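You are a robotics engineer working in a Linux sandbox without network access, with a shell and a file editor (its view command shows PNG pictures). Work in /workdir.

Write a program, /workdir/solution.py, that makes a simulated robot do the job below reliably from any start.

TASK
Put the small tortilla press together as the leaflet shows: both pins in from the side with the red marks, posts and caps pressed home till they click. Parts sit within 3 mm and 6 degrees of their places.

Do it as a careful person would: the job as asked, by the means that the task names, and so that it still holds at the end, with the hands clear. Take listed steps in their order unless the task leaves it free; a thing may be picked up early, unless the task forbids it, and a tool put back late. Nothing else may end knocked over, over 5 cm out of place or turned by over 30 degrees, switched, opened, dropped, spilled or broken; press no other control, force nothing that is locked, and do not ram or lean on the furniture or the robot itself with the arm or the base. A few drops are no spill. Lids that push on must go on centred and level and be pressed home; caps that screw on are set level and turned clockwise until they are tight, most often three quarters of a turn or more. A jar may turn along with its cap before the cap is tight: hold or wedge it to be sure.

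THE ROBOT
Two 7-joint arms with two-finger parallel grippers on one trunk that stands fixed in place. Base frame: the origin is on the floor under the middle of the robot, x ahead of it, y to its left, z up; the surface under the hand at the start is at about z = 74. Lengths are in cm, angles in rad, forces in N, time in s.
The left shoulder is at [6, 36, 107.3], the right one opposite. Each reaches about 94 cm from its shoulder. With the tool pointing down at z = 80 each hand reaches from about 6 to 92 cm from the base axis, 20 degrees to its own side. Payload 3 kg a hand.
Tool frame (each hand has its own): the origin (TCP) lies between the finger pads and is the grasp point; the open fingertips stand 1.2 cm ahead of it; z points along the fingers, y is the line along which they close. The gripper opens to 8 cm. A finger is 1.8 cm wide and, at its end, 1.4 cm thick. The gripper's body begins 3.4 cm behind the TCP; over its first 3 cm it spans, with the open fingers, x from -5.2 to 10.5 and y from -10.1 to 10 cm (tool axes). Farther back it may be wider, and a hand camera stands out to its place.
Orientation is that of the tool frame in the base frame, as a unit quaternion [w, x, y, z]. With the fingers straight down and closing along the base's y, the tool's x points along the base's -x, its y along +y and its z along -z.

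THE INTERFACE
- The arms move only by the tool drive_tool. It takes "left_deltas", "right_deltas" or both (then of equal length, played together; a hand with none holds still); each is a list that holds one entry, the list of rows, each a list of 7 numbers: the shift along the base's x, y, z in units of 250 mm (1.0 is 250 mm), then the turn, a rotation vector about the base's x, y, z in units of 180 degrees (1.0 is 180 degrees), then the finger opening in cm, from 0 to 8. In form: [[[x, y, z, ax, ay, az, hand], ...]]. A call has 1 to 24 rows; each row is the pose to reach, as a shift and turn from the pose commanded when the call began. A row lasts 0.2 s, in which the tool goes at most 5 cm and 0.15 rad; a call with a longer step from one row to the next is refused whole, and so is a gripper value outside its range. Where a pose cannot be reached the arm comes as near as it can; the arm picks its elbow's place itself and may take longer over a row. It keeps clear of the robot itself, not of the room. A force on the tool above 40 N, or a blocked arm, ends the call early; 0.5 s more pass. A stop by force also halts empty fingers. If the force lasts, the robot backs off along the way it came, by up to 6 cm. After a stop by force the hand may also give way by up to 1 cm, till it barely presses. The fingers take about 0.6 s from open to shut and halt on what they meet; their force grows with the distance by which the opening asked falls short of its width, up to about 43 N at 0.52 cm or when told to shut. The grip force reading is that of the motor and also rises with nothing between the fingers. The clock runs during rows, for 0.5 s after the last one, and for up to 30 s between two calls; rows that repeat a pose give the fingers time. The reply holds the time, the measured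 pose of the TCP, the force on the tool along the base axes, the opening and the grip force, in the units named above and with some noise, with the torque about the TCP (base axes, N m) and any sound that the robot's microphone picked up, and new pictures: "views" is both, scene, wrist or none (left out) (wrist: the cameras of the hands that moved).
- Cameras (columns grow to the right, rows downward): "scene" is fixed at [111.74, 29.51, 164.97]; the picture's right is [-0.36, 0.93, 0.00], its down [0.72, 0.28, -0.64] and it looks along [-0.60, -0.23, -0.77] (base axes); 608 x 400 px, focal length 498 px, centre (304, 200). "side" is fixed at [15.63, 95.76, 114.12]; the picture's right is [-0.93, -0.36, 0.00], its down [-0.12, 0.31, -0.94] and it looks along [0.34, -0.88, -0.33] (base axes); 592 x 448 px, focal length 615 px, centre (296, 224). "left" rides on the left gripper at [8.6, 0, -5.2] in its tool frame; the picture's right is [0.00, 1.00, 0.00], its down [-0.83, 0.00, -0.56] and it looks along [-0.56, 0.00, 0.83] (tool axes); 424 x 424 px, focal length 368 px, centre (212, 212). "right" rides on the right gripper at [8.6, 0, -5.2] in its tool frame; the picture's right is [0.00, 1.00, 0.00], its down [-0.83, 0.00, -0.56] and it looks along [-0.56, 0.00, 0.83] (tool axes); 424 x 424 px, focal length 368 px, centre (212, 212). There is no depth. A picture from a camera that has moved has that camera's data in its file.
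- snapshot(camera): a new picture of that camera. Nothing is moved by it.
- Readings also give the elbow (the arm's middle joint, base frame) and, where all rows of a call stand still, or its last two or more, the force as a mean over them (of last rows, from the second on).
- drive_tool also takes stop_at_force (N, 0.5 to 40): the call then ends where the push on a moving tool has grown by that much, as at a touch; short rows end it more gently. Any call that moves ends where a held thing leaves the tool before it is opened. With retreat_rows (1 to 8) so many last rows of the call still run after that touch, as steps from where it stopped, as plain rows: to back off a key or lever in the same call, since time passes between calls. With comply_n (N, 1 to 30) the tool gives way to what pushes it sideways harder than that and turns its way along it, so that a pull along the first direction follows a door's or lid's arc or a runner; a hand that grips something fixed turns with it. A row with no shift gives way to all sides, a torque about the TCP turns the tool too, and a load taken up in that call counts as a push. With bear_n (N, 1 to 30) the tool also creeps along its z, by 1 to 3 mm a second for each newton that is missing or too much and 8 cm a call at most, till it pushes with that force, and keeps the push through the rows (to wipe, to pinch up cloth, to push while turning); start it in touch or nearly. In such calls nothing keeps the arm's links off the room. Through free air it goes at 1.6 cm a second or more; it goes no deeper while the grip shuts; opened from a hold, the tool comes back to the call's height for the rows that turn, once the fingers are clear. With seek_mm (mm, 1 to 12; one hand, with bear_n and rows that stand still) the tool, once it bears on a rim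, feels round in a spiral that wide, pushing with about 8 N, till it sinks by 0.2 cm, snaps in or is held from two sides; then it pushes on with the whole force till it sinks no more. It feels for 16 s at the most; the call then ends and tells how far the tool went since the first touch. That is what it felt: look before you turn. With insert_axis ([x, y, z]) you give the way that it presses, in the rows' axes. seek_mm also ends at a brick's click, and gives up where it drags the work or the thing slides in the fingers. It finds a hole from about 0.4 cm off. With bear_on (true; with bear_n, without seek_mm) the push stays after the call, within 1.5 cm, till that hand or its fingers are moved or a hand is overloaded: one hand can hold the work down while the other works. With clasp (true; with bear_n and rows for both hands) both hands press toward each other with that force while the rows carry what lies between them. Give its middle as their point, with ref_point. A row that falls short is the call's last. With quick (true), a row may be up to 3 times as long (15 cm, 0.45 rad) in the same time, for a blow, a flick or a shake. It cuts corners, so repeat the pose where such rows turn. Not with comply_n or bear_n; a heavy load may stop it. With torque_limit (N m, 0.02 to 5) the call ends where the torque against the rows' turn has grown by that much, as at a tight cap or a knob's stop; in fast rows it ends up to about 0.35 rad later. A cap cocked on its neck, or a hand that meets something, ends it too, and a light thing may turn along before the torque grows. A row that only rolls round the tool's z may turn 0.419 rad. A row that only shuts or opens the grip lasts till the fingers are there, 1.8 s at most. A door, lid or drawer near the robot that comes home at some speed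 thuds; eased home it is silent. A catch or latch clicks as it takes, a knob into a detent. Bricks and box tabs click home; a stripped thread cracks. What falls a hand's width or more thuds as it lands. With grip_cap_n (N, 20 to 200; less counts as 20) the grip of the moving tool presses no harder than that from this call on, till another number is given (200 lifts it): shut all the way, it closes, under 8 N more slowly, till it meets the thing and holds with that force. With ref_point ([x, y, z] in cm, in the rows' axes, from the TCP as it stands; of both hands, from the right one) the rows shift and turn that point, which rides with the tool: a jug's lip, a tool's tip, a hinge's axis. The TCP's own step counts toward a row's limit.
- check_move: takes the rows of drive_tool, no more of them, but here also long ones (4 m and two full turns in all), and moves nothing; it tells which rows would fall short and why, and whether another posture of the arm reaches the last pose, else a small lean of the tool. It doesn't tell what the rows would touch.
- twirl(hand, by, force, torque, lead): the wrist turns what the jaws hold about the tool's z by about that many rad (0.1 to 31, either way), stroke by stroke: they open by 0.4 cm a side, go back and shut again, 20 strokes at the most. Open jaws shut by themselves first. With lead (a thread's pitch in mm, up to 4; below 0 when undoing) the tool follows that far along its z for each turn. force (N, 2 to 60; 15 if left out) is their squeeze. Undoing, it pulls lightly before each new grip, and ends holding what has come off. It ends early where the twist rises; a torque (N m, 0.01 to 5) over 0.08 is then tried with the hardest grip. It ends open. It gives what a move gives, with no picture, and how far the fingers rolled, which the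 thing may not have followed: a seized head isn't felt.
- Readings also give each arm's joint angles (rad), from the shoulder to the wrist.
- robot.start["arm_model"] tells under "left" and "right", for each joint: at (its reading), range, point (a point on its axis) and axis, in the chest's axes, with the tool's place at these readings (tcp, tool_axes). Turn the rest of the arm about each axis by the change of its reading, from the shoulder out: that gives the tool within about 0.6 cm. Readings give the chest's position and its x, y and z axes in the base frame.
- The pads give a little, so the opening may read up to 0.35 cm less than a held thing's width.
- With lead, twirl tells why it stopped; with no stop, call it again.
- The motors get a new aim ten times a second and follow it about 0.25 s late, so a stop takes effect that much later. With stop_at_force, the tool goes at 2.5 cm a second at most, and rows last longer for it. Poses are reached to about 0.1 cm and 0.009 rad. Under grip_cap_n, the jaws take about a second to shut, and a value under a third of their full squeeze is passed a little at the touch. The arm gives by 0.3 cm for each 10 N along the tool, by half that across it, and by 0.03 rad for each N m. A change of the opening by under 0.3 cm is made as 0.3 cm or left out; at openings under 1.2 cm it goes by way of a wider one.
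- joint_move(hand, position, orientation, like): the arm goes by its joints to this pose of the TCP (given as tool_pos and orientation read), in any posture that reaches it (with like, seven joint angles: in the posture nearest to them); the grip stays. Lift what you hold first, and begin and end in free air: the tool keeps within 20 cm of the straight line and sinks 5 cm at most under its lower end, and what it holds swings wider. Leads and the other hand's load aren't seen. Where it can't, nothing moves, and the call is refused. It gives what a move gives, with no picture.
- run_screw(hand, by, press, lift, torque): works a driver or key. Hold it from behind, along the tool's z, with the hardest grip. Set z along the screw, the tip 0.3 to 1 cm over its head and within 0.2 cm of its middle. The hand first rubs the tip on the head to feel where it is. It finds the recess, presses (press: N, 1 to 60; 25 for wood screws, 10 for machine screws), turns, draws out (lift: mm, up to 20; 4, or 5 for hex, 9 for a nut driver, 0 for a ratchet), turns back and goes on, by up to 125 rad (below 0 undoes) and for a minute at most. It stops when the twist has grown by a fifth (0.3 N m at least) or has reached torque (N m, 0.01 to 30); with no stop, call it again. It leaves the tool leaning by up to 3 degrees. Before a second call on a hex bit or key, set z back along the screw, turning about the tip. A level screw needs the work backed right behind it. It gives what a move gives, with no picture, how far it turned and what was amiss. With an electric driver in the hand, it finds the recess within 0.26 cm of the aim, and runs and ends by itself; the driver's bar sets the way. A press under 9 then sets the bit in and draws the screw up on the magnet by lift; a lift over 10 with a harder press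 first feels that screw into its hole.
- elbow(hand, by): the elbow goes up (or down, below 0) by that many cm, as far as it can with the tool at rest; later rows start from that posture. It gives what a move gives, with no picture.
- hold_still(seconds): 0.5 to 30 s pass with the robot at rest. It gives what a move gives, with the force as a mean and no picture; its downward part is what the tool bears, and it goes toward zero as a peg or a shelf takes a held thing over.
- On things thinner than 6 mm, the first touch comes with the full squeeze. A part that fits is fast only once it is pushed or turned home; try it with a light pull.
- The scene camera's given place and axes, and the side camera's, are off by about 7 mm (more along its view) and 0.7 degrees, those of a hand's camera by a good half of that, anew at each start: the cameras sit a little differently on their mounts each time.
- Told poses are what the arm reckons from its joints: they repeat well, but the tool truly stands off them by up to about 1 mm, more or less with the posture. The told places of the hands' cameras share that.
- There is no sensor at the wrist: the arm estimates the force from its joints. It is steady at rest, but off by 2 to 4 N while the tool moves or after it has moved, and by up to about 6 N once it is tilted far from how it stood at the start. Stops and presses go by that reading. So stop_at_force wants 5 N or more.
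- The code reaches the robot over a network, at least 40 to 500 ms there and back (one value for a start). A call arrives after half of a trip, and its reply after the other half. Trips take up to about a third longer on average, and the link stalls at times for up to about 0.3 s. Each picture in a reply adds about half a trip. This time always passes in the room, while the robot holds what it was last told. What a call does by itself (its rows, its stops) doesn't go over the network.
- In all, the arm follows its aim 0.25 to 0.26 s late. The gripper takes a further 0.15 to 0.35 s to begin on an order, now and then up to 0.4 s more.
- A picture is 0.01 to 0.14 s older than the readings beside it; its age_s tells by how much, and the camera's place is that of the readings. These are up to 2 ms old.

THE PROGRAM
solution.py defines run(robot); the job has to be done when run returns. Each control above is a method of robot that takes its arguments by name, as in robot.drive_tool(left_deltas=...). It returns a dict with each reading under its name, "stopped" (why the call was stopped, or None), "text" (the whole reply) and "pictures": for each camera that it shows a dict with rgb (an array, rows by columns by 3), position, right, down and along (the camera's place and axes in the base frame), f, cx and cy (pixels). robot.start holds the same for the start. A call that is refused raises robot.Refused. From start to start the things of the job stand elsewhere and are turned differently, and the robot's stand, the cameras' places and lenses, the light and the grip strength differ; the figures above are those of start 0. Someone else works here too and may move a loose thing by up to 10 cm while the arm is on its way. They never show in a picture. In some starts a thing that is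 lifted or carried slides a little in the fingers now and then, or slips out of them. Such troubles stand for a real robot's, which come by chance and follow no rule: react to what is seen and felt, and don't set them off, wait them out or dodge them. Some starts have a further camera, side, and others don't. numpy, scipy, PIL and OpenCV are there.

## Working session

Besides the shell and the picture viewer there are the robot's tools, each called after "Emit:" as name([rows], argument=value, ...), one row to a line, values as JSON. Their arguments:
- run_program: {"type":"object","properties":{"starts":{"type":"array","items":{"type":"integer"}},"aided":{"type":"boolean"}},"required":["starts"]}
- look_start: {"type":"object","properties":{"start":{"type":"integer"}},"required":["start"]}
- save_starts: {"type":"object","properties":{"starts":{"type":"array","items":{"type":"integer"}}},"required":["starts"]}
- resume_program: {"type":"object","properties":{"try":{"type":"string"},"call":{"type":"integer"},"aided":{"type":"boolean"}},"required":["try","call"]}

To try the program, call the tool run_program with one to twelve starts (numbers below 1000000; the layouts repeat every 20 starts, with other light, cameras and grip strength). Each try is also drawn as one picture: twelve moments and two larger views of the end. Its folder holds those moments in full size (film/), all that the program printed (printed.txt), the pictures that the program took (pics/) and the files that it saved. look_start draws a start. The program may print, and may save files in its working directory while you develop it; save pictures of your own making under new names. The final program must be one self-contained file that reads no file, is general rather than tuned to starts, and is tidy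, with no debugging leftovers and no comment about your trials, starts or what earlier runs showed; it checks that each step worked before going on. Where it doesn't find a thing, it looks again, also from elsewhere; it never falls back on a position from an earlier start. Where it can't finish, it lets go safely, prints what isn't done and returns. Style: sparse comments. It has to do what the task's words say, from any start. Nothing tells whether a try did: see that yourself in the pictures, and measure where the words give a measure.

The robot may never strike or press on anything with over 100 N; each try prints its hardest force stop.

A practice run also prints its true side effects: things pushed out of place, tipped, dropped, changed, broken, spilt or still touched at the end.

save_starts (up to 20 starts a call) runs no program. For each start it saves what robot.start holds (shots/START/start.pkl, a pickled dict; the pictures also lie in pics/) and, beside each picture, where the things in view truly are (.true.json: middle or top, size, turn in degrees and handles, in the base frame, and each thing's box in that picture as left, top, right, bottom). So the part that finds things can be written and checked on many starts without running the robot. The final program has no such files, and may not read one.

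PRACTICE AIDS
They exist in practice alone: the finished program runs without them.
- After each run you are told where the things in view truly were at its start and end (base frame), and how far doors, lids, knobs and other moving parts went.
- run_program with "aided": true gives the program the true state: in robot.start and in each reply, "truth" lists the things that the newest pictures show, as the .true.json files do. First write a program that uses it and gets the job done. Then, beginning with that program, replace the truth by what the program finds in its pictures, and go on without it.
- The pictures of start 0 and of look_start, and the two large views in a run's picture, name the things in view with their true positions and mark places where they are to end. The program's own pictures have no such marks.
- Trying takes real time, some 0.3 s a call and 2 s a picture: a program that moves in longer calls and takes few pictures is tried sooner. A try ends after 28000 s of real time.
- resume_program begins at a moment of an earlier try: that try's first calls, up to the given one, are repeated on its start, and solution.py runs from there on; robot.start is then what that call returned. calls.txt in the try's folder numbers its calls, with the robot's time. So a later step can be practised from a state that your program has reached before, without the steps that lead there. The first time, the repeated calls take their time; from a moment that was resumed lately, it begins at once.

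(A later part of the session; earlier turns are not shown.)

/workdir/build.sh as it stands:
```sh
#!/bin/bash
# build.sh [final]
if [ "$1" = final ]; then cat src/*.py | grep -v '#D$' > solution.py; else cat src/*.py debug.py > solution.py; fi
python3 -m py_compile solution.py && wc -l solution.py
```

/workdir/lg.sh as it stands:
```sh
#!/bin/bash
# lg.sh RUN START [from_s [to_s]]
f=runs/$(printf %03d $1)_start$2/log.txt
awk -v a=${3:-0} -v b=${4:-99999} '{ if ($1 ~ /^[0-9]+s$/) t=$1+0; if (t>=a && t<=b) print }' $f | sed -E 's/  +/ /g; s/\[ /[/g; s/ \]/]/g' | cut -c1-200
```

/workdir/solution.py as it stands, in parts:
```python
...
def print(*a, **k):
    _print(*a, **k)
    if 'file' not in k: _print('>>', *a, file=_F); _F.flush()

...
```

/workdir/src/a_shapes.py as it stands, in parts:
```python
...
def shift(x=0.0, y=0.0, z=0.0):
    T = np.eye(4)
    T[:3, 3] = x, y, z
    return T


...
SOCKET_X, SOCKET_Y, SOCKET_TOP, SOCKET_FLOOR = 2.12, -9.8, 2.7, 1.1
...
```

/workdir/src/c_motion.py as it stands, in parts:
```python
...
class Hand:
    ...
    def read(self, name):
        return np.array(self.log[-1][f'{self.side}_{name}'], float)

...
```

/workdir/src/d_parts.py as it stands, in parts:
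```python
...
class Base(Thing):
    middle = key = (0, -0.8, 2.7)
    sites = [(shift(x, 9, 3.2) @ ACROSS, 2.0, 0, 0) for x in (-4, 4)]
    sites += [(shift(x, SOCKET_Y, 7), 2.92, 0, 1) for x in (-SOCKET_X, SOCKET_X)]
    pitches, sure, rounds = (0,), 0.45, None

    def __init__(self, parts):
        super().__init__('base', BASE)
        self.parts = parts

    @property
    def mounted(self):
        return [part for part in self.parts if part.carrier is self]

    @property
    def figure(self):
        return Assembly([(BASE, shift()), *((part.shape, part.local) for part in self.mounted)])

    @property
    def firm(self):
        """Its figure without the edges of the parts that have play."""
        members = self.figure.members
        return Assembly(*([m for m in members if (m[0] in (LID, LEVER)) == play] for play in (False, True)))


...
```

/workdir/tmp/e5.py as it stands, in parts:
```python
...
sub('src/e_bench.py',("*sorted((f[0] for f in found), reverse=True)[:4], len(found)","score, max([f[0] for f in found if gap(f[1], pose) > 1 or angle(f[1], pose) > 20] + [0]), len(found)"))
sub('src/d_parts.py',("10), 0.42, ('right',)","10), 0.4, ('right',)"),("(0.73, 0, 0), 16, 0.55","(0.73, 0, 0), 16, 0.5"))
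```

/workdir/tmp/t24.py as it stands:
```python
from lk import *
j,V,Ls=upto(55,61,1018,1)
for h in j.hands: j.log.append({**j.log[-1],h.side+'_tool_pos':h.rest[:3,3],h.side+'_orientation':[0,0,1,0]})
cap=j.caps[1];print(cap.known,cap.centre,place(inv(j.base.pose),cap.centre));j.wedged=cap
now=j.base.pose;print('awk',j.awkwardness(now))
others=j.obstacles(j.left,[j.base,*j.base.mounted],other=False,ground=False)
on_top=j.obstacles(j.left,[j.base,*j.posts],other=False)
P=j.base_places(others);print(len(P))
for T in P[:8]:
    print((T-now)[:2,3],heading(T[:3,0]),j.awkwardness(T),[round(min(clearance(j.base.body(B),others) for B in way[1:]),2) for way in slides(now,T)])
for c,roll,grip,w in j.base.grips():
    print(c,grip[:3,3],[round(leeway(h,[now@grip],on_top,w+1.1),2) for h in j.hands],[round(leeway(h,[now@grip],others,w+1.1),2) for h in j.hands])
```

```bash
cd /workdir && cat src/a_shapes.py src/c_motion.py
```

```text
"""Puts the tortilla press together with two arms and their hand cameras. Lengths are in cm."""
import collections
import contextlib
import itertools

import cv2
import numpy as np
from scipy.spatial.transform import Rotation

inv = np.linalg.inv
norm = np.linalg.norm


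# ---------------------------------------------------------------- frames

def shift(x=0.0, y=0.0, z=0.0):
    T = np.eye(4)
    T[:3, 3] = x, y, z
    return T


def twist(v):
    T = shift(*v[:3])
    T[:3, :3] = Rotation.from_rotvec(v[3:]).as_matrix()
    return T


def turn(axis, degrees):
    return twist(np.eye(6)[3 + 'xyz'.index(axis)] * np.radians(degrees))


def place(T, points):
    return np.asarray(points, float) @ T[:3, :3].T + T[:3, 3]


def moved(T, position):
    T = T.copy()
    T[:3, 3] = position
    return T


def rotvec(T):
    return Rotation.from_matrix(T[:3, :3]).as_rotvec()


def angle(A, B):
    return np.degrees(norm(rotvec(inv(A) @ B)))


def raised(T, height):
    return moved(T, [T[0, 3], T[1, 3], max(T[2, 3], height)])


def gap(A, B):
    return norm(A[:3, 3] - B[:3, 3])


def cheapest(options):
    return sorted(options, key=lambda option: option[0])


def best(options):
    return max(options, key=lambda option: option[0])


def heading(v):
    return np.degrees(np.arctan2(v[1], v[0]))


def wrap(degrees):
    return (degrees + 180) % 360 - 180


# ---------------------------------------------------------------- shapes
# An edge sample is a row: the point, the edge's direction, and a step out of the solid.

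def line(a, b, out=(0, 0, 0.02), step=0.3):
    a, b = np.array(a, float), np.array(b, float)
    n = max(2, round(norm(b - a) / step) - 1)
    points = a + (b - a) * np.arange(1, n + 1)[:, None] / (n + 1)
    return np.hstack([points, np.tile((b - a) / norm(b - a), (n, 1)), np.tile(out, (n, 1))])


def ring(centre, axis, radius, side=1, count=20):
    n, u, v = np.roll(np.eye(3), -axis, axis=0)
    a = np.arange(count)[:, None] * 2 * np.pi / count
    points = np.array(centre) + radius * (np.cos(a) * u + np.sin(a) * v)
    return np.hstack([points, np.cos(a) * v - np.sin(a) * u, np.tile(0.02 * side * n, (count, 1))])


def oblong(x0, x1, y0, y1, z, step=0.3):
    corners = [(x0, y0, z), (x1, y0, z), (x1, y1, z), (x0, y1, z)]
    return np.vstack([line(corners[k - 1], corners[k], step=step) for k in range(4)])


def box_edges(box, bevel, step):
    edges = []
    for along, i, j in ((0, 1, 2), (1, 2, 0), (2, 0, 1)):
        for si, sj in itertools.product((0, 1), repeat=2):
            out, a = np.zeros(3), np.zeros(3)
            out[[i, j]] = 2 * si - 1, 2 * sj - 1
            a[[i, j]] = box[si][i], box[sj][j]
            a -= bevel * out
            b = a.copy()
            a[along], b[along] = box[0][along], box[1][along]
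            edges.append(line(a, b, out * (bevel + 0.01), step))
    return np.vstack(edges)


def ray_hits(points, eye, boxes):
    """Which of the points a box hides from the eye."""
    rays = eye - points
    rays[np.abs(rays) < 1e-9] = 1e-9
    hit = np.zeros(len(points), bool)
    for low, high in boxes:
        a, b = (low - points) / rays, (high - points) / rays
        enter, leave = np.minimum(a, b).max(1), np.maximum(a, b).min(1)
        hit |= (leave > np.maximum(enter, 0)) & (enter < 1)
    return hit


def solid(boxes, pose):
    """Boxes as rows of a centre and three half edges."""
    boxes = np.asarray(boxes, float)
    halves = (boxes[:, 1] - boxes[:, 0])[:, :, None] / 2 * pose[:3, :3].T
    return np.concatenate([place(pose, boxes.mean(1))[:, None], halves], 1)


def clearance(A, B):
    """How far two solids stand apart at least; below 0 where they overlap."""
    a, b = np.repeat(A, len(B), 0), np.tile(B, (len(A), 1, 1))
    edges = np.concatenate([a[:, 1:], b[:, 1:]], 1)
    axes = np.concatenate([edges, np.cross(a[:, 1:, None], b[:, None, 1:]).reshape(-1, 9, 3)], 1)
    size = norm(axes, axis=2)
    apart = abs(axes @ (a[:, 0] - b[:, 0])[..., None])[..., 0] - abs(axes @ edges.transpose(0, 2, 1)).sum(2)
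    return np.where(size > 1e-6, apart / (size + 1e-12), -99).max(1).min()


def lowest(A):
    return (A[:, 0, 2] - abs(A[:, 1:, 2]).sum(1)).min()


class Shape:
    """Boxes (low, high), rods (axis, from, to, radius, bevels), drawn lines, boxes without edges,
    and groups of spots with their colour, on the thing and on the ground beside it."""

    def __init__(self, boxes=(), rods=(), marks=(), bulk=(), spots=(), beside=(), bevel=0.03, step=0.3):
        self.rods, self.spots, self.beside, self.step = rods, spots, beside, step
        self.fixed = np.vstack([np.zeros((0, 9)), *marks, *(box_edges(b, bevel, step) for b in boxes)])
        boxes = [np.array(b, float) for b in (*boxes, *bulk)]
        self.cores = boxes + [self.rod_box(rod, 0.68, 0.1) for rod in rods]
        self.bounds = boxes + [self.rod_box(rod, 1.0, 0.0) for rod in rods]

    @staticmethod
    def rod_box(rod, scale, inset):
        axis, start, end, radius, _ = rod
        box = np.array([[-radius * scale] * 3, [radius * scale] * 3])
        box[:, axis] = start + inset, end - inset
        return box

    def edges(self, eye):
        """The edge samples that an eye at this point of the shape's frame sees."""
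        found = [self.fixed]
        for axis, start, end, radius, bevels in self.rods:
            n, count = np.eye(3)[axis], max(8, int(7 * radius / self.step))
            across = eye - n * eye[axis]
            u = across / (norm(across) + 1e-9)
            c = min(1.0, radius / (norm(across) + 1e-9))
            for side, at, bevel in zip((-1, 1), (start, end), bevels):
                r = c * u + side * np.sqrt(1 - c * c) * np.cross(n, u)
                a, b = n * (start + bevels[0]) + radius * r, n * (end - bevels[1]) + radius * r
                found.append(line(a, b, 0.02 * r, self.step))
                rim = ring(n * (at - side * bevel), axis, radius, side, count)
                facing, ahead = (rim[:, :3] - n * rim[0, axis]) @ u > c * radius, side * (eye[axis] - at) > 0
                found.append(rim[facing | (ahead and not bevel)])
                if bevel and ahead:
                    found.append(ring(n * at, axis, radius - bevel, side, count))
        found = np.vstack(found)
        return found[~ray_hits(found[:, :3] + found[:, 6:], eye, self.cores)]


class Assembly:
    """Shapes that are joined, each at its pose; screens are further ones that only hide them."""
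    beside = ()

    def __init__(self, members, screens=()):
        self.members, self.screens = members, screens
        spots = [(name, place(T, points), T) for shape, T in members for name, points in shape.spots]
        spots = [(name, points[self.shows(points, [0, 0, 1000], T)]) for name, points, T in spots]
        self.spots = [(name, np.vstack([p for n, p in spots if n == name])) for name in ('light', 'dark')]

    def shows(self, points, eye, own):
        hidden = np.zeros(len(points), bool)
        for shape, T in (*self.members, *self.screens):
            if T is not own:
                hidden |= ray_hits(place(inv(T), points), place(inv(T), eye), shape.cores)
        return ~hidden

    def edges(self, eye):
        found = []
        for shape, T in self.members:
            samples = (shape.edges(place(inv(T), eye)).reshape(-1, 3, 3) @ T[:3, :3].T).reshape(-1, 9)
            samples[:, :3] += T[:3, 3]
            found.append(samples[self.shows(samples[:, :3] + samples[:, 6:], eye, T)])
        return np.vstack(found)


def grid(xs, ys, z):
    return np.array([(x, y, z) for x in xs for y in ys], float)


def holes(faces, y, z):
    return [ring((x, y, z), 0, 0.39, side) for x, side in faces]


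def pin_shape(tip):
    along = np.linspace(-0.5, tip - 0.5, 10)
    shaft = [('shiny', grid(xs, [0], 0.1)) for xs in np.split(np.linspace(1.5, tip - 0.4, 15), 3)]
    return Shape(rods=[(0, -0.82, 0.8, 0.89, (0.14, 0.1)), (0, 0.8, tip, 0.34, (0, 0.19))],
                 spots=[('grey', grid(along, [0], 0)), *shaft, ('dull', grid(np.linspace(1, 3, 5) + tip, [0], 0.1))],
                 beside=[('grey', grid(along, [y], -0.5)) for y in (-1.7, 1.7)], step=0.15)


HINGE = (9.0, 3.8)
SOCKET_X, SOCKET_Y, SOCKET_TOP, SOCKET_FLOOR = 2.12, -9.8, 2.7, 1.1
POST_HEIGHT, POST_HOLE = 8.05, 6.3
PIVOT = (SOCKET_Y, SOCKET_FLOOR + POST_HOLE)
BOARD_HALF, BOARD_HEIGHT, LEAFLET_TILT = np.array([16.5, 42]), 1.2, 29

# Every part's x axis runs along its pin. The base has its red marks at +x and its ears at +y.
BASE = Shape(
    boxes=[((-8, -7.5, 0), (8, 7.5, 2.7)), ((-4, -12, 0), (4, -7.5, 2.7)),
           ((-5, 7.45, 0), (-3, 10.4, 5)), ((3, 7.45, 0), (5, 10.4, 5))],
    marks=[ring((0, -0.2, 2.78), 2, 6.6, count=130), *holes([(-5, -1), (-3, 1), (3, -1), (5, 1)], *HINGE),
           *(oblong(x - 0.9, x + 0.9, SOCKET_Y - 1.5, SOCKET_Y + 1.5, SOCKET_TOP, 0.2) for x in (-SOCKET_X, SOCKET_X))],
    spots=[('light', grid([-4, 0, 4], [-4, 0, 4], 2.8)),
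           ('dark', np.vstack([grid([-6.8, 6.8], [-6.4, 6.2], 2.7), grid([0], [-11, -9], 2.7),
                               grid([-4], [8, 9.5], 5)]))])
POST = Shape(
    boxes=[((-0.85, -1.46, 0), (0.85, 1.46, POST_HEIGHT))], marks=holes([(-0.85, -1), (0.85, 1)], 0, POST_HOLE),
    spots=[('dark', np.vstack([grid([-0.4, 0.4], [-0.9, 0.9], z) for z in (1, 4, 7.6)]))], bevel=0.01, step=0.2)
LID = Shape(
    boxes=[((-8, -7.1, 0), (8, 7.1, 1.95)), ((-2.9, 7.1, 0), (2.9, 10.17, 1.95)),
           ((-1.5, -3.43, 1.95), (1.5, 4.57, 3.48))],
    marks=[*holes([(-2.9, -1), (2.9, 1)], 9.1, 1.0), oblong(-1.51, 1.51, -3.44, 4.58, 1.95)],
    spots=[('light', np.vstack([grid([-6.5, -4, 4, 6.5], [-5.5, 0, 5.5], 2), grid([-2, 0, 2], [8, 9.5], 2)])),
           ('dark', grid([-0.8, 0.8], [-2.5, 0.5, 3.5], 3.5))])
LEVER = Shape(
    boxes=[((-1.1, -1.2, -1.1), (1.1, 17.8, 1.1))], rods=[(1, 17.8, 24.75, 1.03, (0, 0.3))],
    marks=holes([(-1.1, -1), (1.1, 1)], 0, 0), spots=[('light', grid([-0.4, 0.4], np.linspace(-0.5, 24, 12), 0.95))],
    beside=[('grey', grid([x], np.linspace(-0.5, 24, 10), 0)) for x in (-2.7, 2.7)])
LONG_PIN, SHORT_PIN = pin_shape(12.1), pin_shape(8.1)
CAP = Shape(rods=[(0, -0.84, 0.73, 0.9, (0.15, 0))], marks=[ring((0.73, 0, 0), 0, 0.31)], step=0.12,
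            spots=[('black', grid([-0.5, 0, 0.5], [-0.5, 0, 0.5], 0))],
            beside=[('bare', ring((0, 0, -0.5), 2, 2.4, count=12)[:, :3])])
BOARD = Shape(
    marks=[*(line((x, -42, 0), (x, 42, 0), step=2) for x in (-16.5, 16.5)),
           *(line((-16.5, y, 0), (16.5, y, 0), step=0.8) for y in (-42, 42))],
    spots=[('grey', grid(np.linspace(-15, 15, 8), [y], 0)) for y in (-40.5, 40.5)],
    beside=[('wood', grid(np.linspace(-15, 15, 8), [y], 0)) for y in (-43.5, 43.5)])
LEAFLET = Shape(
    marks=[line((0, -21, 0), (0, 21, 0), (-0.1, 0, 0), 0.6),
           *(line((0, y, 0), (0, y, 20), (-0.1, 0, 0), 0.6) for y in (-21, 21))],
    bulk=[((0, -21, 0), (6, 21, 31))], spots=[('grey', grid([0], np.linspace(-20, 20, 15), 0.8))],
    beside=[('wood', grid([-0.8], np.linspace(-20, 20, 15), -0.4)), ('wood', grid([0], [-25, -23, 23, 25], 0.8))])


def finger_shape(opening):
    """The crisp edges of the two pads, as a hand's own camera sees them."""
    marks = []
    for side in (-1, 1):
        y = side * (opening / 2 + np.array([0.2, 0.3, 0.8, 0.944, 1.4]))
        marks += [line((0.88, y[3], -0.59), (0.88, y[3], 0.98), step=0.08),
                  line((0.88, y[0], 0.98), (0.88, y[4], 0.98), step=0.08),
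                  line((0.68, y[2], -0.59), (-0.79, y[2], -0.59), step=0.12),
                  line((-0.79, y[1], -0.59), (-0.79, y[2], -0.59), step=0.1)]
    return Shape(marks=marks)


def finger_boxes(opening):
    half = opening / 2
    boxes = [((-0.9, half, -0.6), (0.9, half + 1.33, 1.2)), ((-1.0, half + 0.8, -1.5), (1.0, half + 2.1, -0.6)),
             ((-1.1, half + 1.2, -3.4), (1.1, half + 2.7, -1.5))]
    mirrored = [((low[0], -high[1], low[2]), (high[0], -low[1], high[2])) for low, high in boxes]
    return [np.array(b) for b in boxes + mirrored]


HAND_BOXES = [np.array(b, float) for b in (
    ((-2.4, -10.2, -10), (2.4, 10.2, -3.4)), ((-5.3, -1.8, -8.8), (-2.4, 1.8, -4.6)),
    ((6.4, -1.8, -8.2), (10.6, 1.8, -3.8)), ((2.4, -0.8, -10), (6.4, 0.8, -6)),
    ((-6, -8, -17), (6, 8, -10)), ((-5.5, -5.5, -30), (5.5, 5.5, -17)))]
PADDED_HAND = [box + [[-0.5], [0.5]] for box in HAND_BOXES]


def hand_body(pose, opening):
    return solid(PADDED_HAND + finger_boxes(opening), pose)


# ---------------------------------------------------------------- arms

DOWN = turn('y', 180)
UP = np.array([0.0, 0.0, 1.0])
ARM = [(0, 0, 0), (0, 0, -20.7)]


class Trouble(Exception):
    """A step didn't go as it should."""


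def lean_and_yaw(T):
    """Splits a tool's attitude into its lean from straight down and its turn about the vertical."""
    axis = np.array([T[1, 2], -T[0, 2], 0])
    lean = axis / (norm(axis) + 1e-12) * np.arctan2(norm(axis), -T[2, 2])
    return lean, heading(-Rotation.from_rotvec(-lean).apply(T[:3, 0]))


def tilt(T):
    return np.degrees(np.arccos(np.clip(-T[2, 2], -1, 1)))


def aimed(point, yaw, lean, distance):
    """The tool pose whose camera looks at the point from this far."""
    T = turn('z', yaw) @ turn('y', -lean) @ DOWN
    camera = T @ CAMERA
    return moved(T, point - camera[:3, 2] * distance - camera[:3, 3])


class Hand:
    def __init__(self, robot, side, log):
        self.robot, self.side, self.log = robot, side, log
        self.sign = 1 if side == 'left' else -1
        self.shoulder = np.array(robot.start['chest position']) + robot.start['arm_model'][side]['point'][0]
        picture = robot.start['pictures'][side]
        self.focal, self.centre = picture['f'], np.array([picture['cx'], picture['cy']]) - 0.5
        self.mount, self.asked, self.other, self.lookouts = CAMERA, min(self.opening, 8.0), None, []
        self.rest = shift(40, 56 * self.sign, 103) @ DOWN

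    def read(self, name):
        return np.array(self.log[-1][f'{self.side}_{name}'], float)

    @property
    def pose(self):
        T = shift(*self.read('tool_pos'))
        T[:3, :3] = Rotation.from_quat(np.roll(self.read('orientation'), -1)).as_matrix()
        return T

    @property
    def opening(self):
        return float(self.read('grip_width'))

    @property
    def empty(self):
        return self.opening < 0.25

    @property
    def wound(self):
        """Whether the shoulder's first and third joints have turned far against each other."""
        joints = self.read('joint angles')
        return abs(joints[0] - joints[2]) > 1.6

    def unwind(self):
        self.log.append(self.robot.joint_move(
            hand=self.side, position=self.read('tool_pos').tolist(), orientation=self.read('orientation').tolist(),
            like=self.robot.start[self.side + '_joint angles']))
        note('unwind', None, None, self.side, self.read('joint angles'))  #D

    def wrist(self, T):
        return place(T, ARM[1]) - self.shoulder

    def yaw_in_range(self, T, joint7=-45.0):
        """The yaw, counted in the full turn that lies nearest to this angle of the last joint."""
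        middle = heading(self.wrist(T)) + self.sign * joint7
        return middle + wrap(lean_and_yaw(T)[1] - middle)

    def strain(self, T):
        """0 for an easy pose, 1 at about the arm's limits."""
        roll = abs(self.yaw_in_range(T) - heading(self.wrist(T)) + 45 * self.sign)
        reach = norm(self.wrist(T))
        return max(0, (roll - 110) / 52, (reach - 68) / 11, (38 - reach) / 9, (tilt(T) - 25) / 40)

    def path(self, goals, step, swing=0.135):
        """Poses from here through the goals, turning the way that the wrist can."""
        T = self.pose
        yaw = self.yaw_in_range(T, np.degrees(self.read('joint angles')[6]))
        state, poses = np.r_[T[:3, 3], lean_and_yaw(T)[0], np.radians(yaw)], []
        for goal in goals:
            change = np.r_[goal[:3, 3], lean_and_yaw(goal)[0], np.radians(self.yaw_in_range(goal))] - state
            n = int(np.ceil(max(norm(change[:3]) / step, (norm(change[3:6]) + abs(change[6])) / swing) - 1e-6))
            for k in range(1, n + 1):
                s = state + change * k / n
                poses.append(twist(s[:6]) @ turn('z', np.degrees(s[6])) @ DOWN)
            state = state + change
        return poses or [T]

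    def rows(self, poses, start):
        rows, last = [], np.zeros(3)
        for T in poses:
            by = rotvec(T @ inv(start)) / np.pi
            last = min((by, by - 2 * by / (norm(by) + 1e-12)), key=lambda v: norm(v - last))
            rows.append([*(T[:3, 3] - start[:3, 3]) / 25, *last, self.asked])
        return {self.side + '_deltas': [np.round(rows, 6).tolist()]}

    def drive(self, poses, **options):
        """Plays the poses as rows; tells whether they ran to their end."""
        start = self.pose
        for k in range(0, len(poses), 22):
            now = poses[k:k + 22]
            self.log.append(self.robot.drive_tool(**self.rows(now, start), **options))
            note('CALL', self, self.log[-1], now[-1])  #D
            if self.log[-1]['stopped'] or gap(self.pose, now[-1]) > 1.5:
                return False
            start = now[-1]
        return True

    def check(self, goals):
        """Whether the arm can follow the whole way, and whether it may get to its end."""
        poses = self.path(goals, 15, 0.6)
        poses = poses if len(poses) <= 24 else self.path(goals, 100, 1.2)[:24]
        try:
            text = self.robot.check_move(**self.rows(poses, self.pose))['text']
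            note('CHECK', self, text)  #D
            return 'fall short' not in text, 'no clear posture' not in text
        except self.robot.Refused:
            return False, True

    def move(self, *goals, step=4.0, **options):
        """Drives through the goals; tells whether the hand got there."""
        ended = self.drive(self.path(goals, step), **options)
        return ended and gap(self.pose, goals[-1]) < 0.6 and angle(self.pose, goals[-1]) < 3

    def line(self, by, step):
        n, start = int(norm(by) / step) + 1, self.pose
        return [shift(*np.multiply(by, k / n)) @ start for k in range(1, n + 1)]

    def slide(self, by, step=1.0):
        return self.drive(self.line(by, step))

    def feel(self, by, step=0.15, force=6, nudges=1):
        """A straight move that ends at a touch, or at so many of them; tells whether it did."""
        way = by / (norm(by) + 1e-9)
        end = self.pose[:3, 3] @ way + norm(by)
        lines = (self.line((end - self.pose[:3, 3] @ way) * way, step) for _ in range(nudges))
        return not any(self.drive(poses, stop_at_force=force) for poses in lines)

    def grip(self, opening):
        self.asked = float(opening)
        self.drive([self.pose] * 3)
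```

```bash
cd /workdir && cat tmp/ed.py && python3 - <<'E'
import re
p='src/d_parts.py'
s=open(p).read()
old="    sites += [(shift(x, SOCKET_Y, 7), 2.92, 0, 1) for x in (-SOCKET_X, SOCKET_X)]\n"
new="    sites += [(shift(side * (SOCKET_X + x), SOCKET_Y, 7), 2.92, 0, 1 + x) for side in (-1, 1) for x in (0, 0.45)]\n"
assert old in s
open(p,'w').write(s.replace(old,new))
E
./build.sh && cd tmp && python3 t24.py 2>&1 | tail -20
```

```text
def sub(p,*pairs):
    s=open(p).read()
    for a,b in pairs:
        assert s.count(a)==1,(a,s.count(a))
        s=s.replace(a,b)
    open(p,'w').write(s)
def between(p,a,b,new):
    s=open(p).read()
    assert s.count(a)==1,(a,s.count(a))
    i=s.index(a);k=s.index(b,i+1) if b else len(s)
    open(p,'w').write(s[:i]+new+s[k:])
2027 solution.py
[ -1.48 -12.32] -88.61536475065172 0.36841306446239397 [np.float64(1.7), np.float64(0.46), np.float64(1.7)]
[ -0.53 -10.29] -88.61536475065172 0.5972635626712576 [np.float64(1.56), np.float64(0.46), np.float64(1.56)]
[  0.47 -10.27] -81.218335032414 0.4699129319425793 [np.float64(1.89), np.float64(1.89), np.float64(1.89)]
[ -0.48 -12.29] -88.61536475065172 0.4112092104361069 [np.float64(1.87), np.float64(0.46), np.float64(1.87)]
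[ -2.48 -12.34] -88.61536475065172 0.386833242391768 [np.float64(1.54), np.float64(0.46), np.float64(1.54)]
[ -0.53 -10.29] -81.218335032414 0.48747448093403256 [np.float64(1.56), np.float64(1.56), np.float64(1.56)]
[  0.47 -10.27] -88.61536475065172 0.6253141548176042 [np.float64(1.89), np.float64(0.46), np.float64(1.89)]
[ -1.53 -10.32] -88.61536475065172 0.6156837406006312 [np.float64(1.35), np.float64(0.46), np.float64(1.35)]
0.0 [-4.   9.   3.2] [np.float64(-2.33), np.float64(-2.33)] [np.float64(7.68), np.float64(7.68)]
0.0 [-4.   9.   3.2] [np.float64(-2.33), np.float64(-2.33)] [np.float64(5.68), np.float64(5.68)]
0.0 [4.  9.  3.2] [np.float64(-2.33), np.float64(-2.33)] [np.float64(7.93), np.float64(7.93)]
0.0 [4.  9.  3.2] [np.float64(-2.33), np.float64(-2.33)] [np.float64(4.72), np.float64(4.72)]
1.0 [-2.12 -9.8   7.  ] [np.float64(-0.08), -9.0] [np.float64(4.2), -9.0]
1.0 [-2.12 -9.8   7.  ] [-9.0, np.float64(-0.08)] [-9.0, np.float64(4.2)]
1.45 [-2.57 -9.8   7.  ] [np.float64(0.34), -9.0] [np.float64(4.15), -9.0]
1.45 [-2.57 -9.8   7.  ] [-9.0, np.float64(0.34)] [-9.0, np.float64(4.15)]
1.0 [ 2.12 -9.8   7.  ] [np.float64(-0.0), -9.0] [np.float64(7.18), -9.0]
1.0 [ 2.12 -9.8   7.  ] [-9.0, np.float64(-0.0)] [-9.0, np.float64(7.18)]
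1.45 [ 2.57 -9.8   7.  ] [np.float64(0.39), -9.0] [np.float64(7.55), -9.0]
1.45 [ 2.57 -9.8   7.  ] [-9.0, np.float64(0.39)] [-9.0, np.float64(7.55)]
```

```bash
cd /workdir && cat resume.py && python3 resume.py 55 61 1018 && tail -5 solution.py | cut -c1-200
```

```text
"resume.py RUN START TIME [python to run on job first]: dev build that goes on from the last look before TIME"
import sys,pickle,base64,subprocess,zlib,re
run,s,t=map(int,sys.argv[1:4]);Ls=[]
with open(f'runs/{run:03d}_start{s}/looks.pkl','rb') as f:
    while True:
        try: Ls.append(pickle.load(f))
        except EOFError: break
L=[L for L in Ls if L['reply']['time']<=t+.5][-1];tm=L['reply']['time']
call=[l.split()[0] for l in open(f'runs/{run:03d}_start{s}/calls.txt') if l.split()[0].isdigit() and abs(float(l.split()[1])-tm)<.35 and 'drive' in l][-1]
st=pickle.load(open(f'shots/{s%20}/start.pkl','rb'))
st['pictures']={k:{a:b for a,b in [L for L in Ls if L['side']==k][0]['reply']['pictures'][k].items() if a!='rgb'} for k in ('left','right')}
first=[x for x in Ls if x['reply']['time']>80][0]
blob=base64.b64encode(zlib.compress(pickle.dumps((st,L['state'],L['level'],L['mounts'],first['state'])))).decode()
subprocess.run('./build.sh')
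open('solution.py','a').write(f'''
import base64,zlib
def run(robot):
    st,state,level,mounts,first=pickle.loads(zlib.decompress(base64.b64decode("{blob}")))
    class P:
        start=st
        def __getattr__(s,k): return getattr(robot,k)
    job=j=Job(P());DEBUG(j);j.log.append({{'text':'','stopped':None,**robot.start}});j.level=level;j.surveyed=True
    for h,m in zip(j.hands,mounts): h.mount=m
    by={{t.name:t for t in j.things+[j.board]}};by.update(left=j.left,right=j.right)
    for S in (first,state):
        for n,lost,local,c in S: by[n].lost,by[n].local,by[n].carrier=lost,local,by.get(c)
        if S is first: j.note_cradles()
    for p in j.parts: p.taken_from=p.pose
    for h in j.hands: h.asked=0.0 if j.held(h) or h.opening<.2 else min(8.0,h.opening)
    {sys.argv[4] if len(sys.argv)>4 else 'pass'}
    job.assemble();job.clear_away();print('missing',[p.name for p in job.missing])
''')
print('try',f'{run:03d}_start{s}','call',call,'time',tm)
2027 solution.py
try 055_start61 call 546 time 1017.4
        if S is first: j.note_cradles()
    for p in j.parts: p.taken_from=p.pose
    for h in j.hands: h.asked=0.0 if j.held(h) or h.opening<.2 else min(8.0,h.opening)
    pass
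    job.assemble();job.clear_away();print('missing',[p.name for p in job.missing])
```

Emit:
resume_program(try="055_start61", call=546, aided=true)

```text
start 61: the program ran to its end; ended at 1252 s after 138 calls; force stops 0; side effects: none; picture: runs/059_start61/film.png
truly, at the start (base frame, cm): press base middle [47.0, 14.7, 77.7], turned -89.0 degrees; press lid middle [51.1, 51.8, 76.9], turned -3.0 degrees; press lever middle [59.6, -18.3, 76.7], turned -163.0 degrees; long hinge pin middle [50.4, -11.4, 76.2], turned -179.0 degrees; short lever pin middle [43.5, -13.3, 76.2], turned -179.0 degrees; press post middle [36.4, 28.4, 79.2], turned -89.0 degrees; press post middle [37.2, 0.4, 79.2], turned -89.0 degrees; pin cap middle [49.4, 33.7, 76.4], turned 1.0 degrees; pin cap middle [42.4, 33.6, 76.4], turned 1.0 degrees; tortilla press leaflet middle [77.3, 16.5, 87.3], turned -89.0 degrees; grey work board middle [47.8, 14.7, 75.1], turned -89.0 degrees
truly, at the end (base frame, cm): press base middle [41.4, 6.3, 77.7], turned -67.0 degrees; press lid middle [43.4, 7.2, 79.7], turned -67.0 degrees; press lever middle [43.9, 7.4, 82.6], turned -67.0 degrees; long hinge pin middle [50.5, 10.0, 79.0], turned -157.0 degrees; short lever pin middle [33.2, 2.6, 82.6], turned -156.0 degrees; press post middle [32.3, 4.7, 80.3], turned -67.0 degrees; press post middle [33.9, 0.8, 80.3], turned -67.0 degrees; pin cap middle [48.0, 15.7, 79.0], turned 23.0 degrees; pin cap middle [31.5, 6.5, 82.6], turned -156.0 degrees
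Trouble: there is no way to take the short pin's cap.
missing []
```

View /workdir/runs/059_start61/film.png

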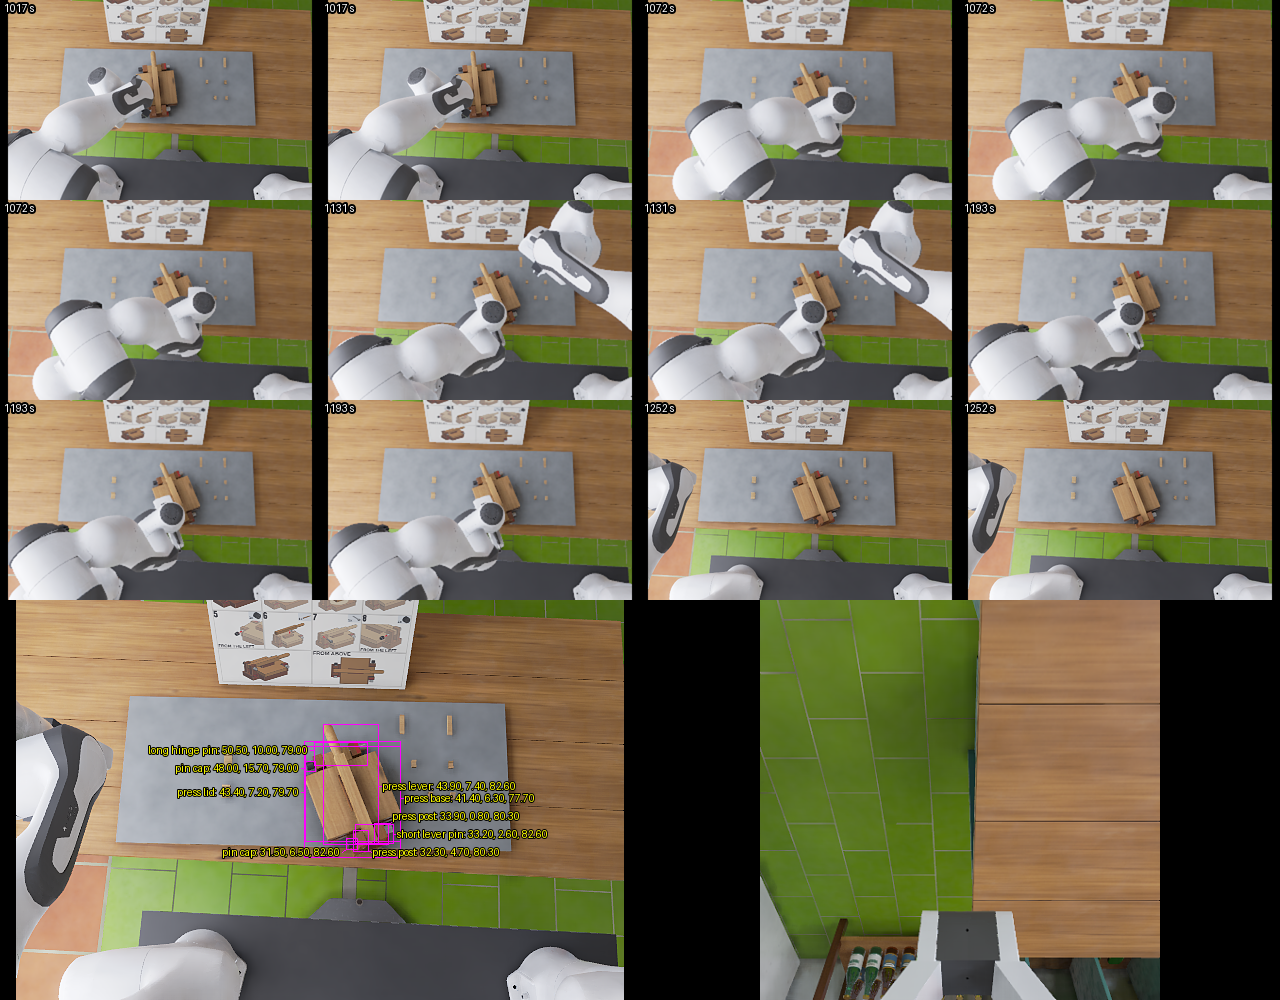

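```bash
cd /workdir && ./lg.sh 59 61 | cut -c1-170 | head -90
```

```text
1026s study short pin's cap 2 30 0.02 0.02 0.03 
1026s find short pin's cap @[34.03 19.95 76.09] 101 0.56 0.54 23 ERR [0.03 0.05 -0.01] tilt 89
1026s face short pin's cap -0.19 0 
>> Trouble: there is no way to take the short pin's cap.
1046s study base 2 59 0.01 0.01 0.01 
1046s find base @[44.8 14.81 77.91] -81 0.49 0.18 15 ERR [0. 0.01 0.01] tilt 0
1046s refit short pin's cap @[33.93 19.86 76.] -79 0.76 0.00 ERR [-0.07 -0.04 -0.1] tilt 89
1046s take base left 1.45 0.24 2.92 1.10 
1062s refit base @[44.83 14.82 77.92] -81 0.46 0.61 ERR [0.03 0.02 0.02] tilt 0
1067s gripped base 2.91 2.92 
1084s study base 2 67 0.01 0.01 0.01 
1084s find base @[41.55 6.19 77.91] -66 0.30 0.09 15 ERR [0.05 0.09 0.01] tilt 0
1102s study short pin's cap 2 41 0.02 0.02 0.03 
1102s find short pin's cap @[33.99 19.93 76.07] -79 0.67 0.57 23 ERR [-0.01 0.03 -0.03] tilt 89
1102s face short pin's cap 0 -0.20 
1102s take short pin's cap left 0.84 0.81 1.70 0.80 
1108s refit short pin's cap @[34.01 19.94 76.07] -79 0.70 0.79 ERR [0.01 0.04 -0.03] tilt 89
1119s cap touch short pin's cap True -0.03 0.84 
1121s gripped short pin's cap 1.72 1.70 
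1140s study short pin's cap 2 2 0.06 0.06 0.06 
1143s see base @[41.51 6.12 77.91] -66 0.52 0.54 0.07 ERR [0.01 0.02 0.01] tilt 0
1143s held short pin's cap @[30.69 8.35 83.62] -66 0.55 54 [0.02 -0.04 -0.01 | 0.0 0.3 0.2] ERR [-0.01 0.05 0.02] tilt 90
1143s goal short pin's cap [-4.23 -9.80 7.40 | 0.0 0.0 0.0] 
1157s home short pin False -0.29 30 
1165s cap on short pin's cap 0.00 0.00 0.53 
1180s press short pin's cap True 20.35 6 
1185s head short pin's cap [5.65 -9.7 7.79] 
1201s study lid 2 66 0.02 0.02 0.03 
1201s see base @[41.44 6.26 77.91] -67 0.56 0.59 0.03 ERR [0.04 -0.04 0.01] tilt 0
1201s refit lid @[43.46 7.19 80.03] -67 0.61 0.64 ERR [0.09 0. 0.05] tilt 0
1201s aside lid -0.04 
1212s study lever 2 64 0.02 0.02 0.02 
1212s see base @[41.4 6.3 77.92] -67 0.59 0.61 0.03 ERR [0. 0. 0.02] tilt 0
1212s refit lever @[43.85 7.82 82.67] -65 0.80 0.84 ERR [0.05 0.12 0.07] tilt 0
1212s aside lever -0.41 
1212s take lever left 0.02 1.10 2.20 1.80 
1218s refit lever @[43.86 7.83 82.67] -65 0.75 0.78 ERR [0.06 0.13 0.07] tilt 0
1223s gripped lever 2.18 2.20 
1237s study lever 2 64 0.02 0.02 0.02 
1237s see base @[41.4 6.28 77.93] -67 0.59 0.62 0.04 ERR [0. -0.02 0.03] tilt 0
1237s refit lever @[43.97 7.46 82.67] -67 0.77 0.78 ERR [0.07 0.06 0.07] tilt 0
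1237s aside lever -0.05 
1250s unwind left [-0.09 -0.46 -0.44 2.61 -0.23 0.96 -0.35] 
>> missing []
```

```bash
cd /workdir && ./build.sh final && awk 'length>120{print FILENAME": "FNR}' solution.py; grep -n 'note(\|DEBUG\|#D\|pickle\|open(' solution.py; python3 -m pyflakes solution.py 2>&1 | head; python3 - <<'E'
import ast,re,collections
s=open('solution.py').read()
t=ast.parse(s)
names=collections.Counter(re.findall(r'[A-Za-z_][A-Za-z_0-9]*',s))
for n in ast.walk(t):
    if isinstance(n,(ast.FunctionDef,ast.ClassDef)) and names[n.name]<2: print('unused',n.name)
    if isinstance(n,ast.Name) and isinstance(n.ctx,ast.Store) and names[n.id]<2: print('unused var',n.id,n.lineno)
    if isinstance(n,ast.Attribute) and isinstance(n.ctx,ast.Store) and names[n.attr]<2: print('unused attr',n.attr,n.lineno)
for f in ast.walk(t):
    if isinstance(f,ast.FunctionDef):
        st={n.id for n in ast.walk(f) if isinstance(n,ast.Name) and isinstance(n.ctx,ast.Store)}
        ld={n.id for n in ast.walk(f) if isinstance(n,ast.Name) and isinstance(n.ctx,ast.Load)}
        if st-ld-{'_'}: print(f.name,st-ld)
E
cp solution.py old/final_060.py; cp -r src old/src_060; cat tmp/endcheck.py
```

```text
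1951 solution.py
python3.13: No module named pyflakes
unused run
import numpy as np
# base, lid, lever, long pin, short pin, post, post, cap, cap: x y z turn, as reported at the end
E={
51:"38.0 2.1 77.7 -92;40.1 2.0 79.7 -92;40.8 1.9 82.6 -92;47.7 1.6 79.0 178;29.0 2.3 82.6 178;29.1 4.5 80.3 88;28.9 0.3 80.3 88;47.9 7.8 79.0 -2;29.1 6.5 82.6 -2",
52:"40.8 11.3 77.7 -91;43.0 11.2 79.7 -91;43.5 11.3 82.6 -91;50.6 10.9 79.0 179;31.8 11.4 82.6 179;31.8 13.6 80.3 -91;31.7 9.5 80.3 -91;50.7 17.1 79.0 -1;31.9 15.6 82.6 -1",
53:"37.9 3.0 77.7 -88;40.1 3.1 79.7 -88;40.7 3.2 82.6 -88;47.7 3.2 79.0 -178;28.9 2.7 82.6 -178;28.8 4.9 80.3 -89;28.9 0.7 80.3 -88;47.5 9.4 79.0 2;28.7 6.9 82.6 2",
54:"46.0 7.2 77.7 -91;48.3 7.1 79.7 -91;48.8 7.1 82.6 -92;55.8 6.8 79.0 179;37.0 7.3 82.6 179;37.0 9.5 80.3 -91;37.0 5.3 80.3 -91;56.0 13.0 79.0 -1;37.1 11.5 82.6 -1",
55:"45.4 9.8 77.7 -95;47.6 9.6 79.7 -95;48.2 9.7 82.6 -95;55.2 8.8 79.0 175;36.4 10.5 82.6 175;36.6 12.7 80.3 -95;36.2 8.5 80.3 -95;55.7 15.0 79.0 -5;36.8 14.7 82.6 -5",
56:"42.5 7.5 77.7 -99;44.8 7.1 79.7 -99;45.3 7.1 82.6 -100;52.2 5.8 79.0 170;33.7 8.9 82.6 171;34.0 11.1 80.3 -100;33.3 6.9 80.3 -99;53.2 11.9 79.0 -10;34.3 13.0 82.6 -9",
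57:"39.9 10.4 77.7 -90;42.3 10.3 79.7 -90;42.7 10.4 82.6 -91;49.8 10.2 79.0 180;31.0 10.3 82.6 180;31.0 12.5 80.3 -90;30.9 8.3 80.3 -90;49.8 16.4 79.0 0;31.0 14.5 82.6 0",
58:"42.1 5.9 77.7 -88;44.4 6.0 79.7 -88;44.8 6.0 82.6 -88;51.9 6.1 79.0 -178;33.0 5.5 82.6 -178;33.0 7.7 80.3 -88;33.1 3.5 80.3 -88;51.7 12.3 79.0 2;32.9 9.7 82.6 2",
59:"40.4 10.8 77.7 -89;42.7 10.9 79.7 -89;43.3 10.9 82.6 -89;50.3 10.9 79.0 -179;31.4 10.5 82.6 -178;31.4 12.7 80.3 -89;31.5 8.5 80.3 -88;50.2 17.1 79.0 1;31.3 14.7 82.6 2",
60:"54.5 8.1 77.7 -82;56.7 8.4 79.7 -82;57.3 8.5 82.6 -82;64.3 9.4 79.0 -172;45.6 6.7 82.6 -172;45.3 8.9 80.3 -82;45.9 4.8 80.3 -82;63.4 15.5 79.0 8;45.1 10.9 82.6 8"}
# the middles' places from the measured shapes: along the base, toward the side away from the red marks, height
W=np.array([(2.23,0,79.7),(2.78,0,82.6),(9.8,-.15,79.0),(-9,-.12,82.6),(-9,2.12,80.3),(-9,-2.12,80.3),(9.8,6.05,79.0),(-9,4.08,82.6)])
N='lid lever longpin shortpin post post cap cap'.split()
for s,t in E.items():
    A=np.array([r.split() for r in t.split(';')],float);b,P=A[0],A[1:]
    def err(y):
        c,n=np.cos(np.radians(y+90)),np.sin(np.radians(y+90));d=P[:,:2]-b[:2]
        return np.linalg.norm(np.c_[d@[c,n],d@[-n,c],P[:,2]]-W,axis=1)
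    e=err(b[3]);turn=abs((P[:,3]-b[3]+45)%90-45)
    print(s,'mm off:',(10*e).round(1),'worst',N[e.argmax()],'| turn off max',turn.max())
```

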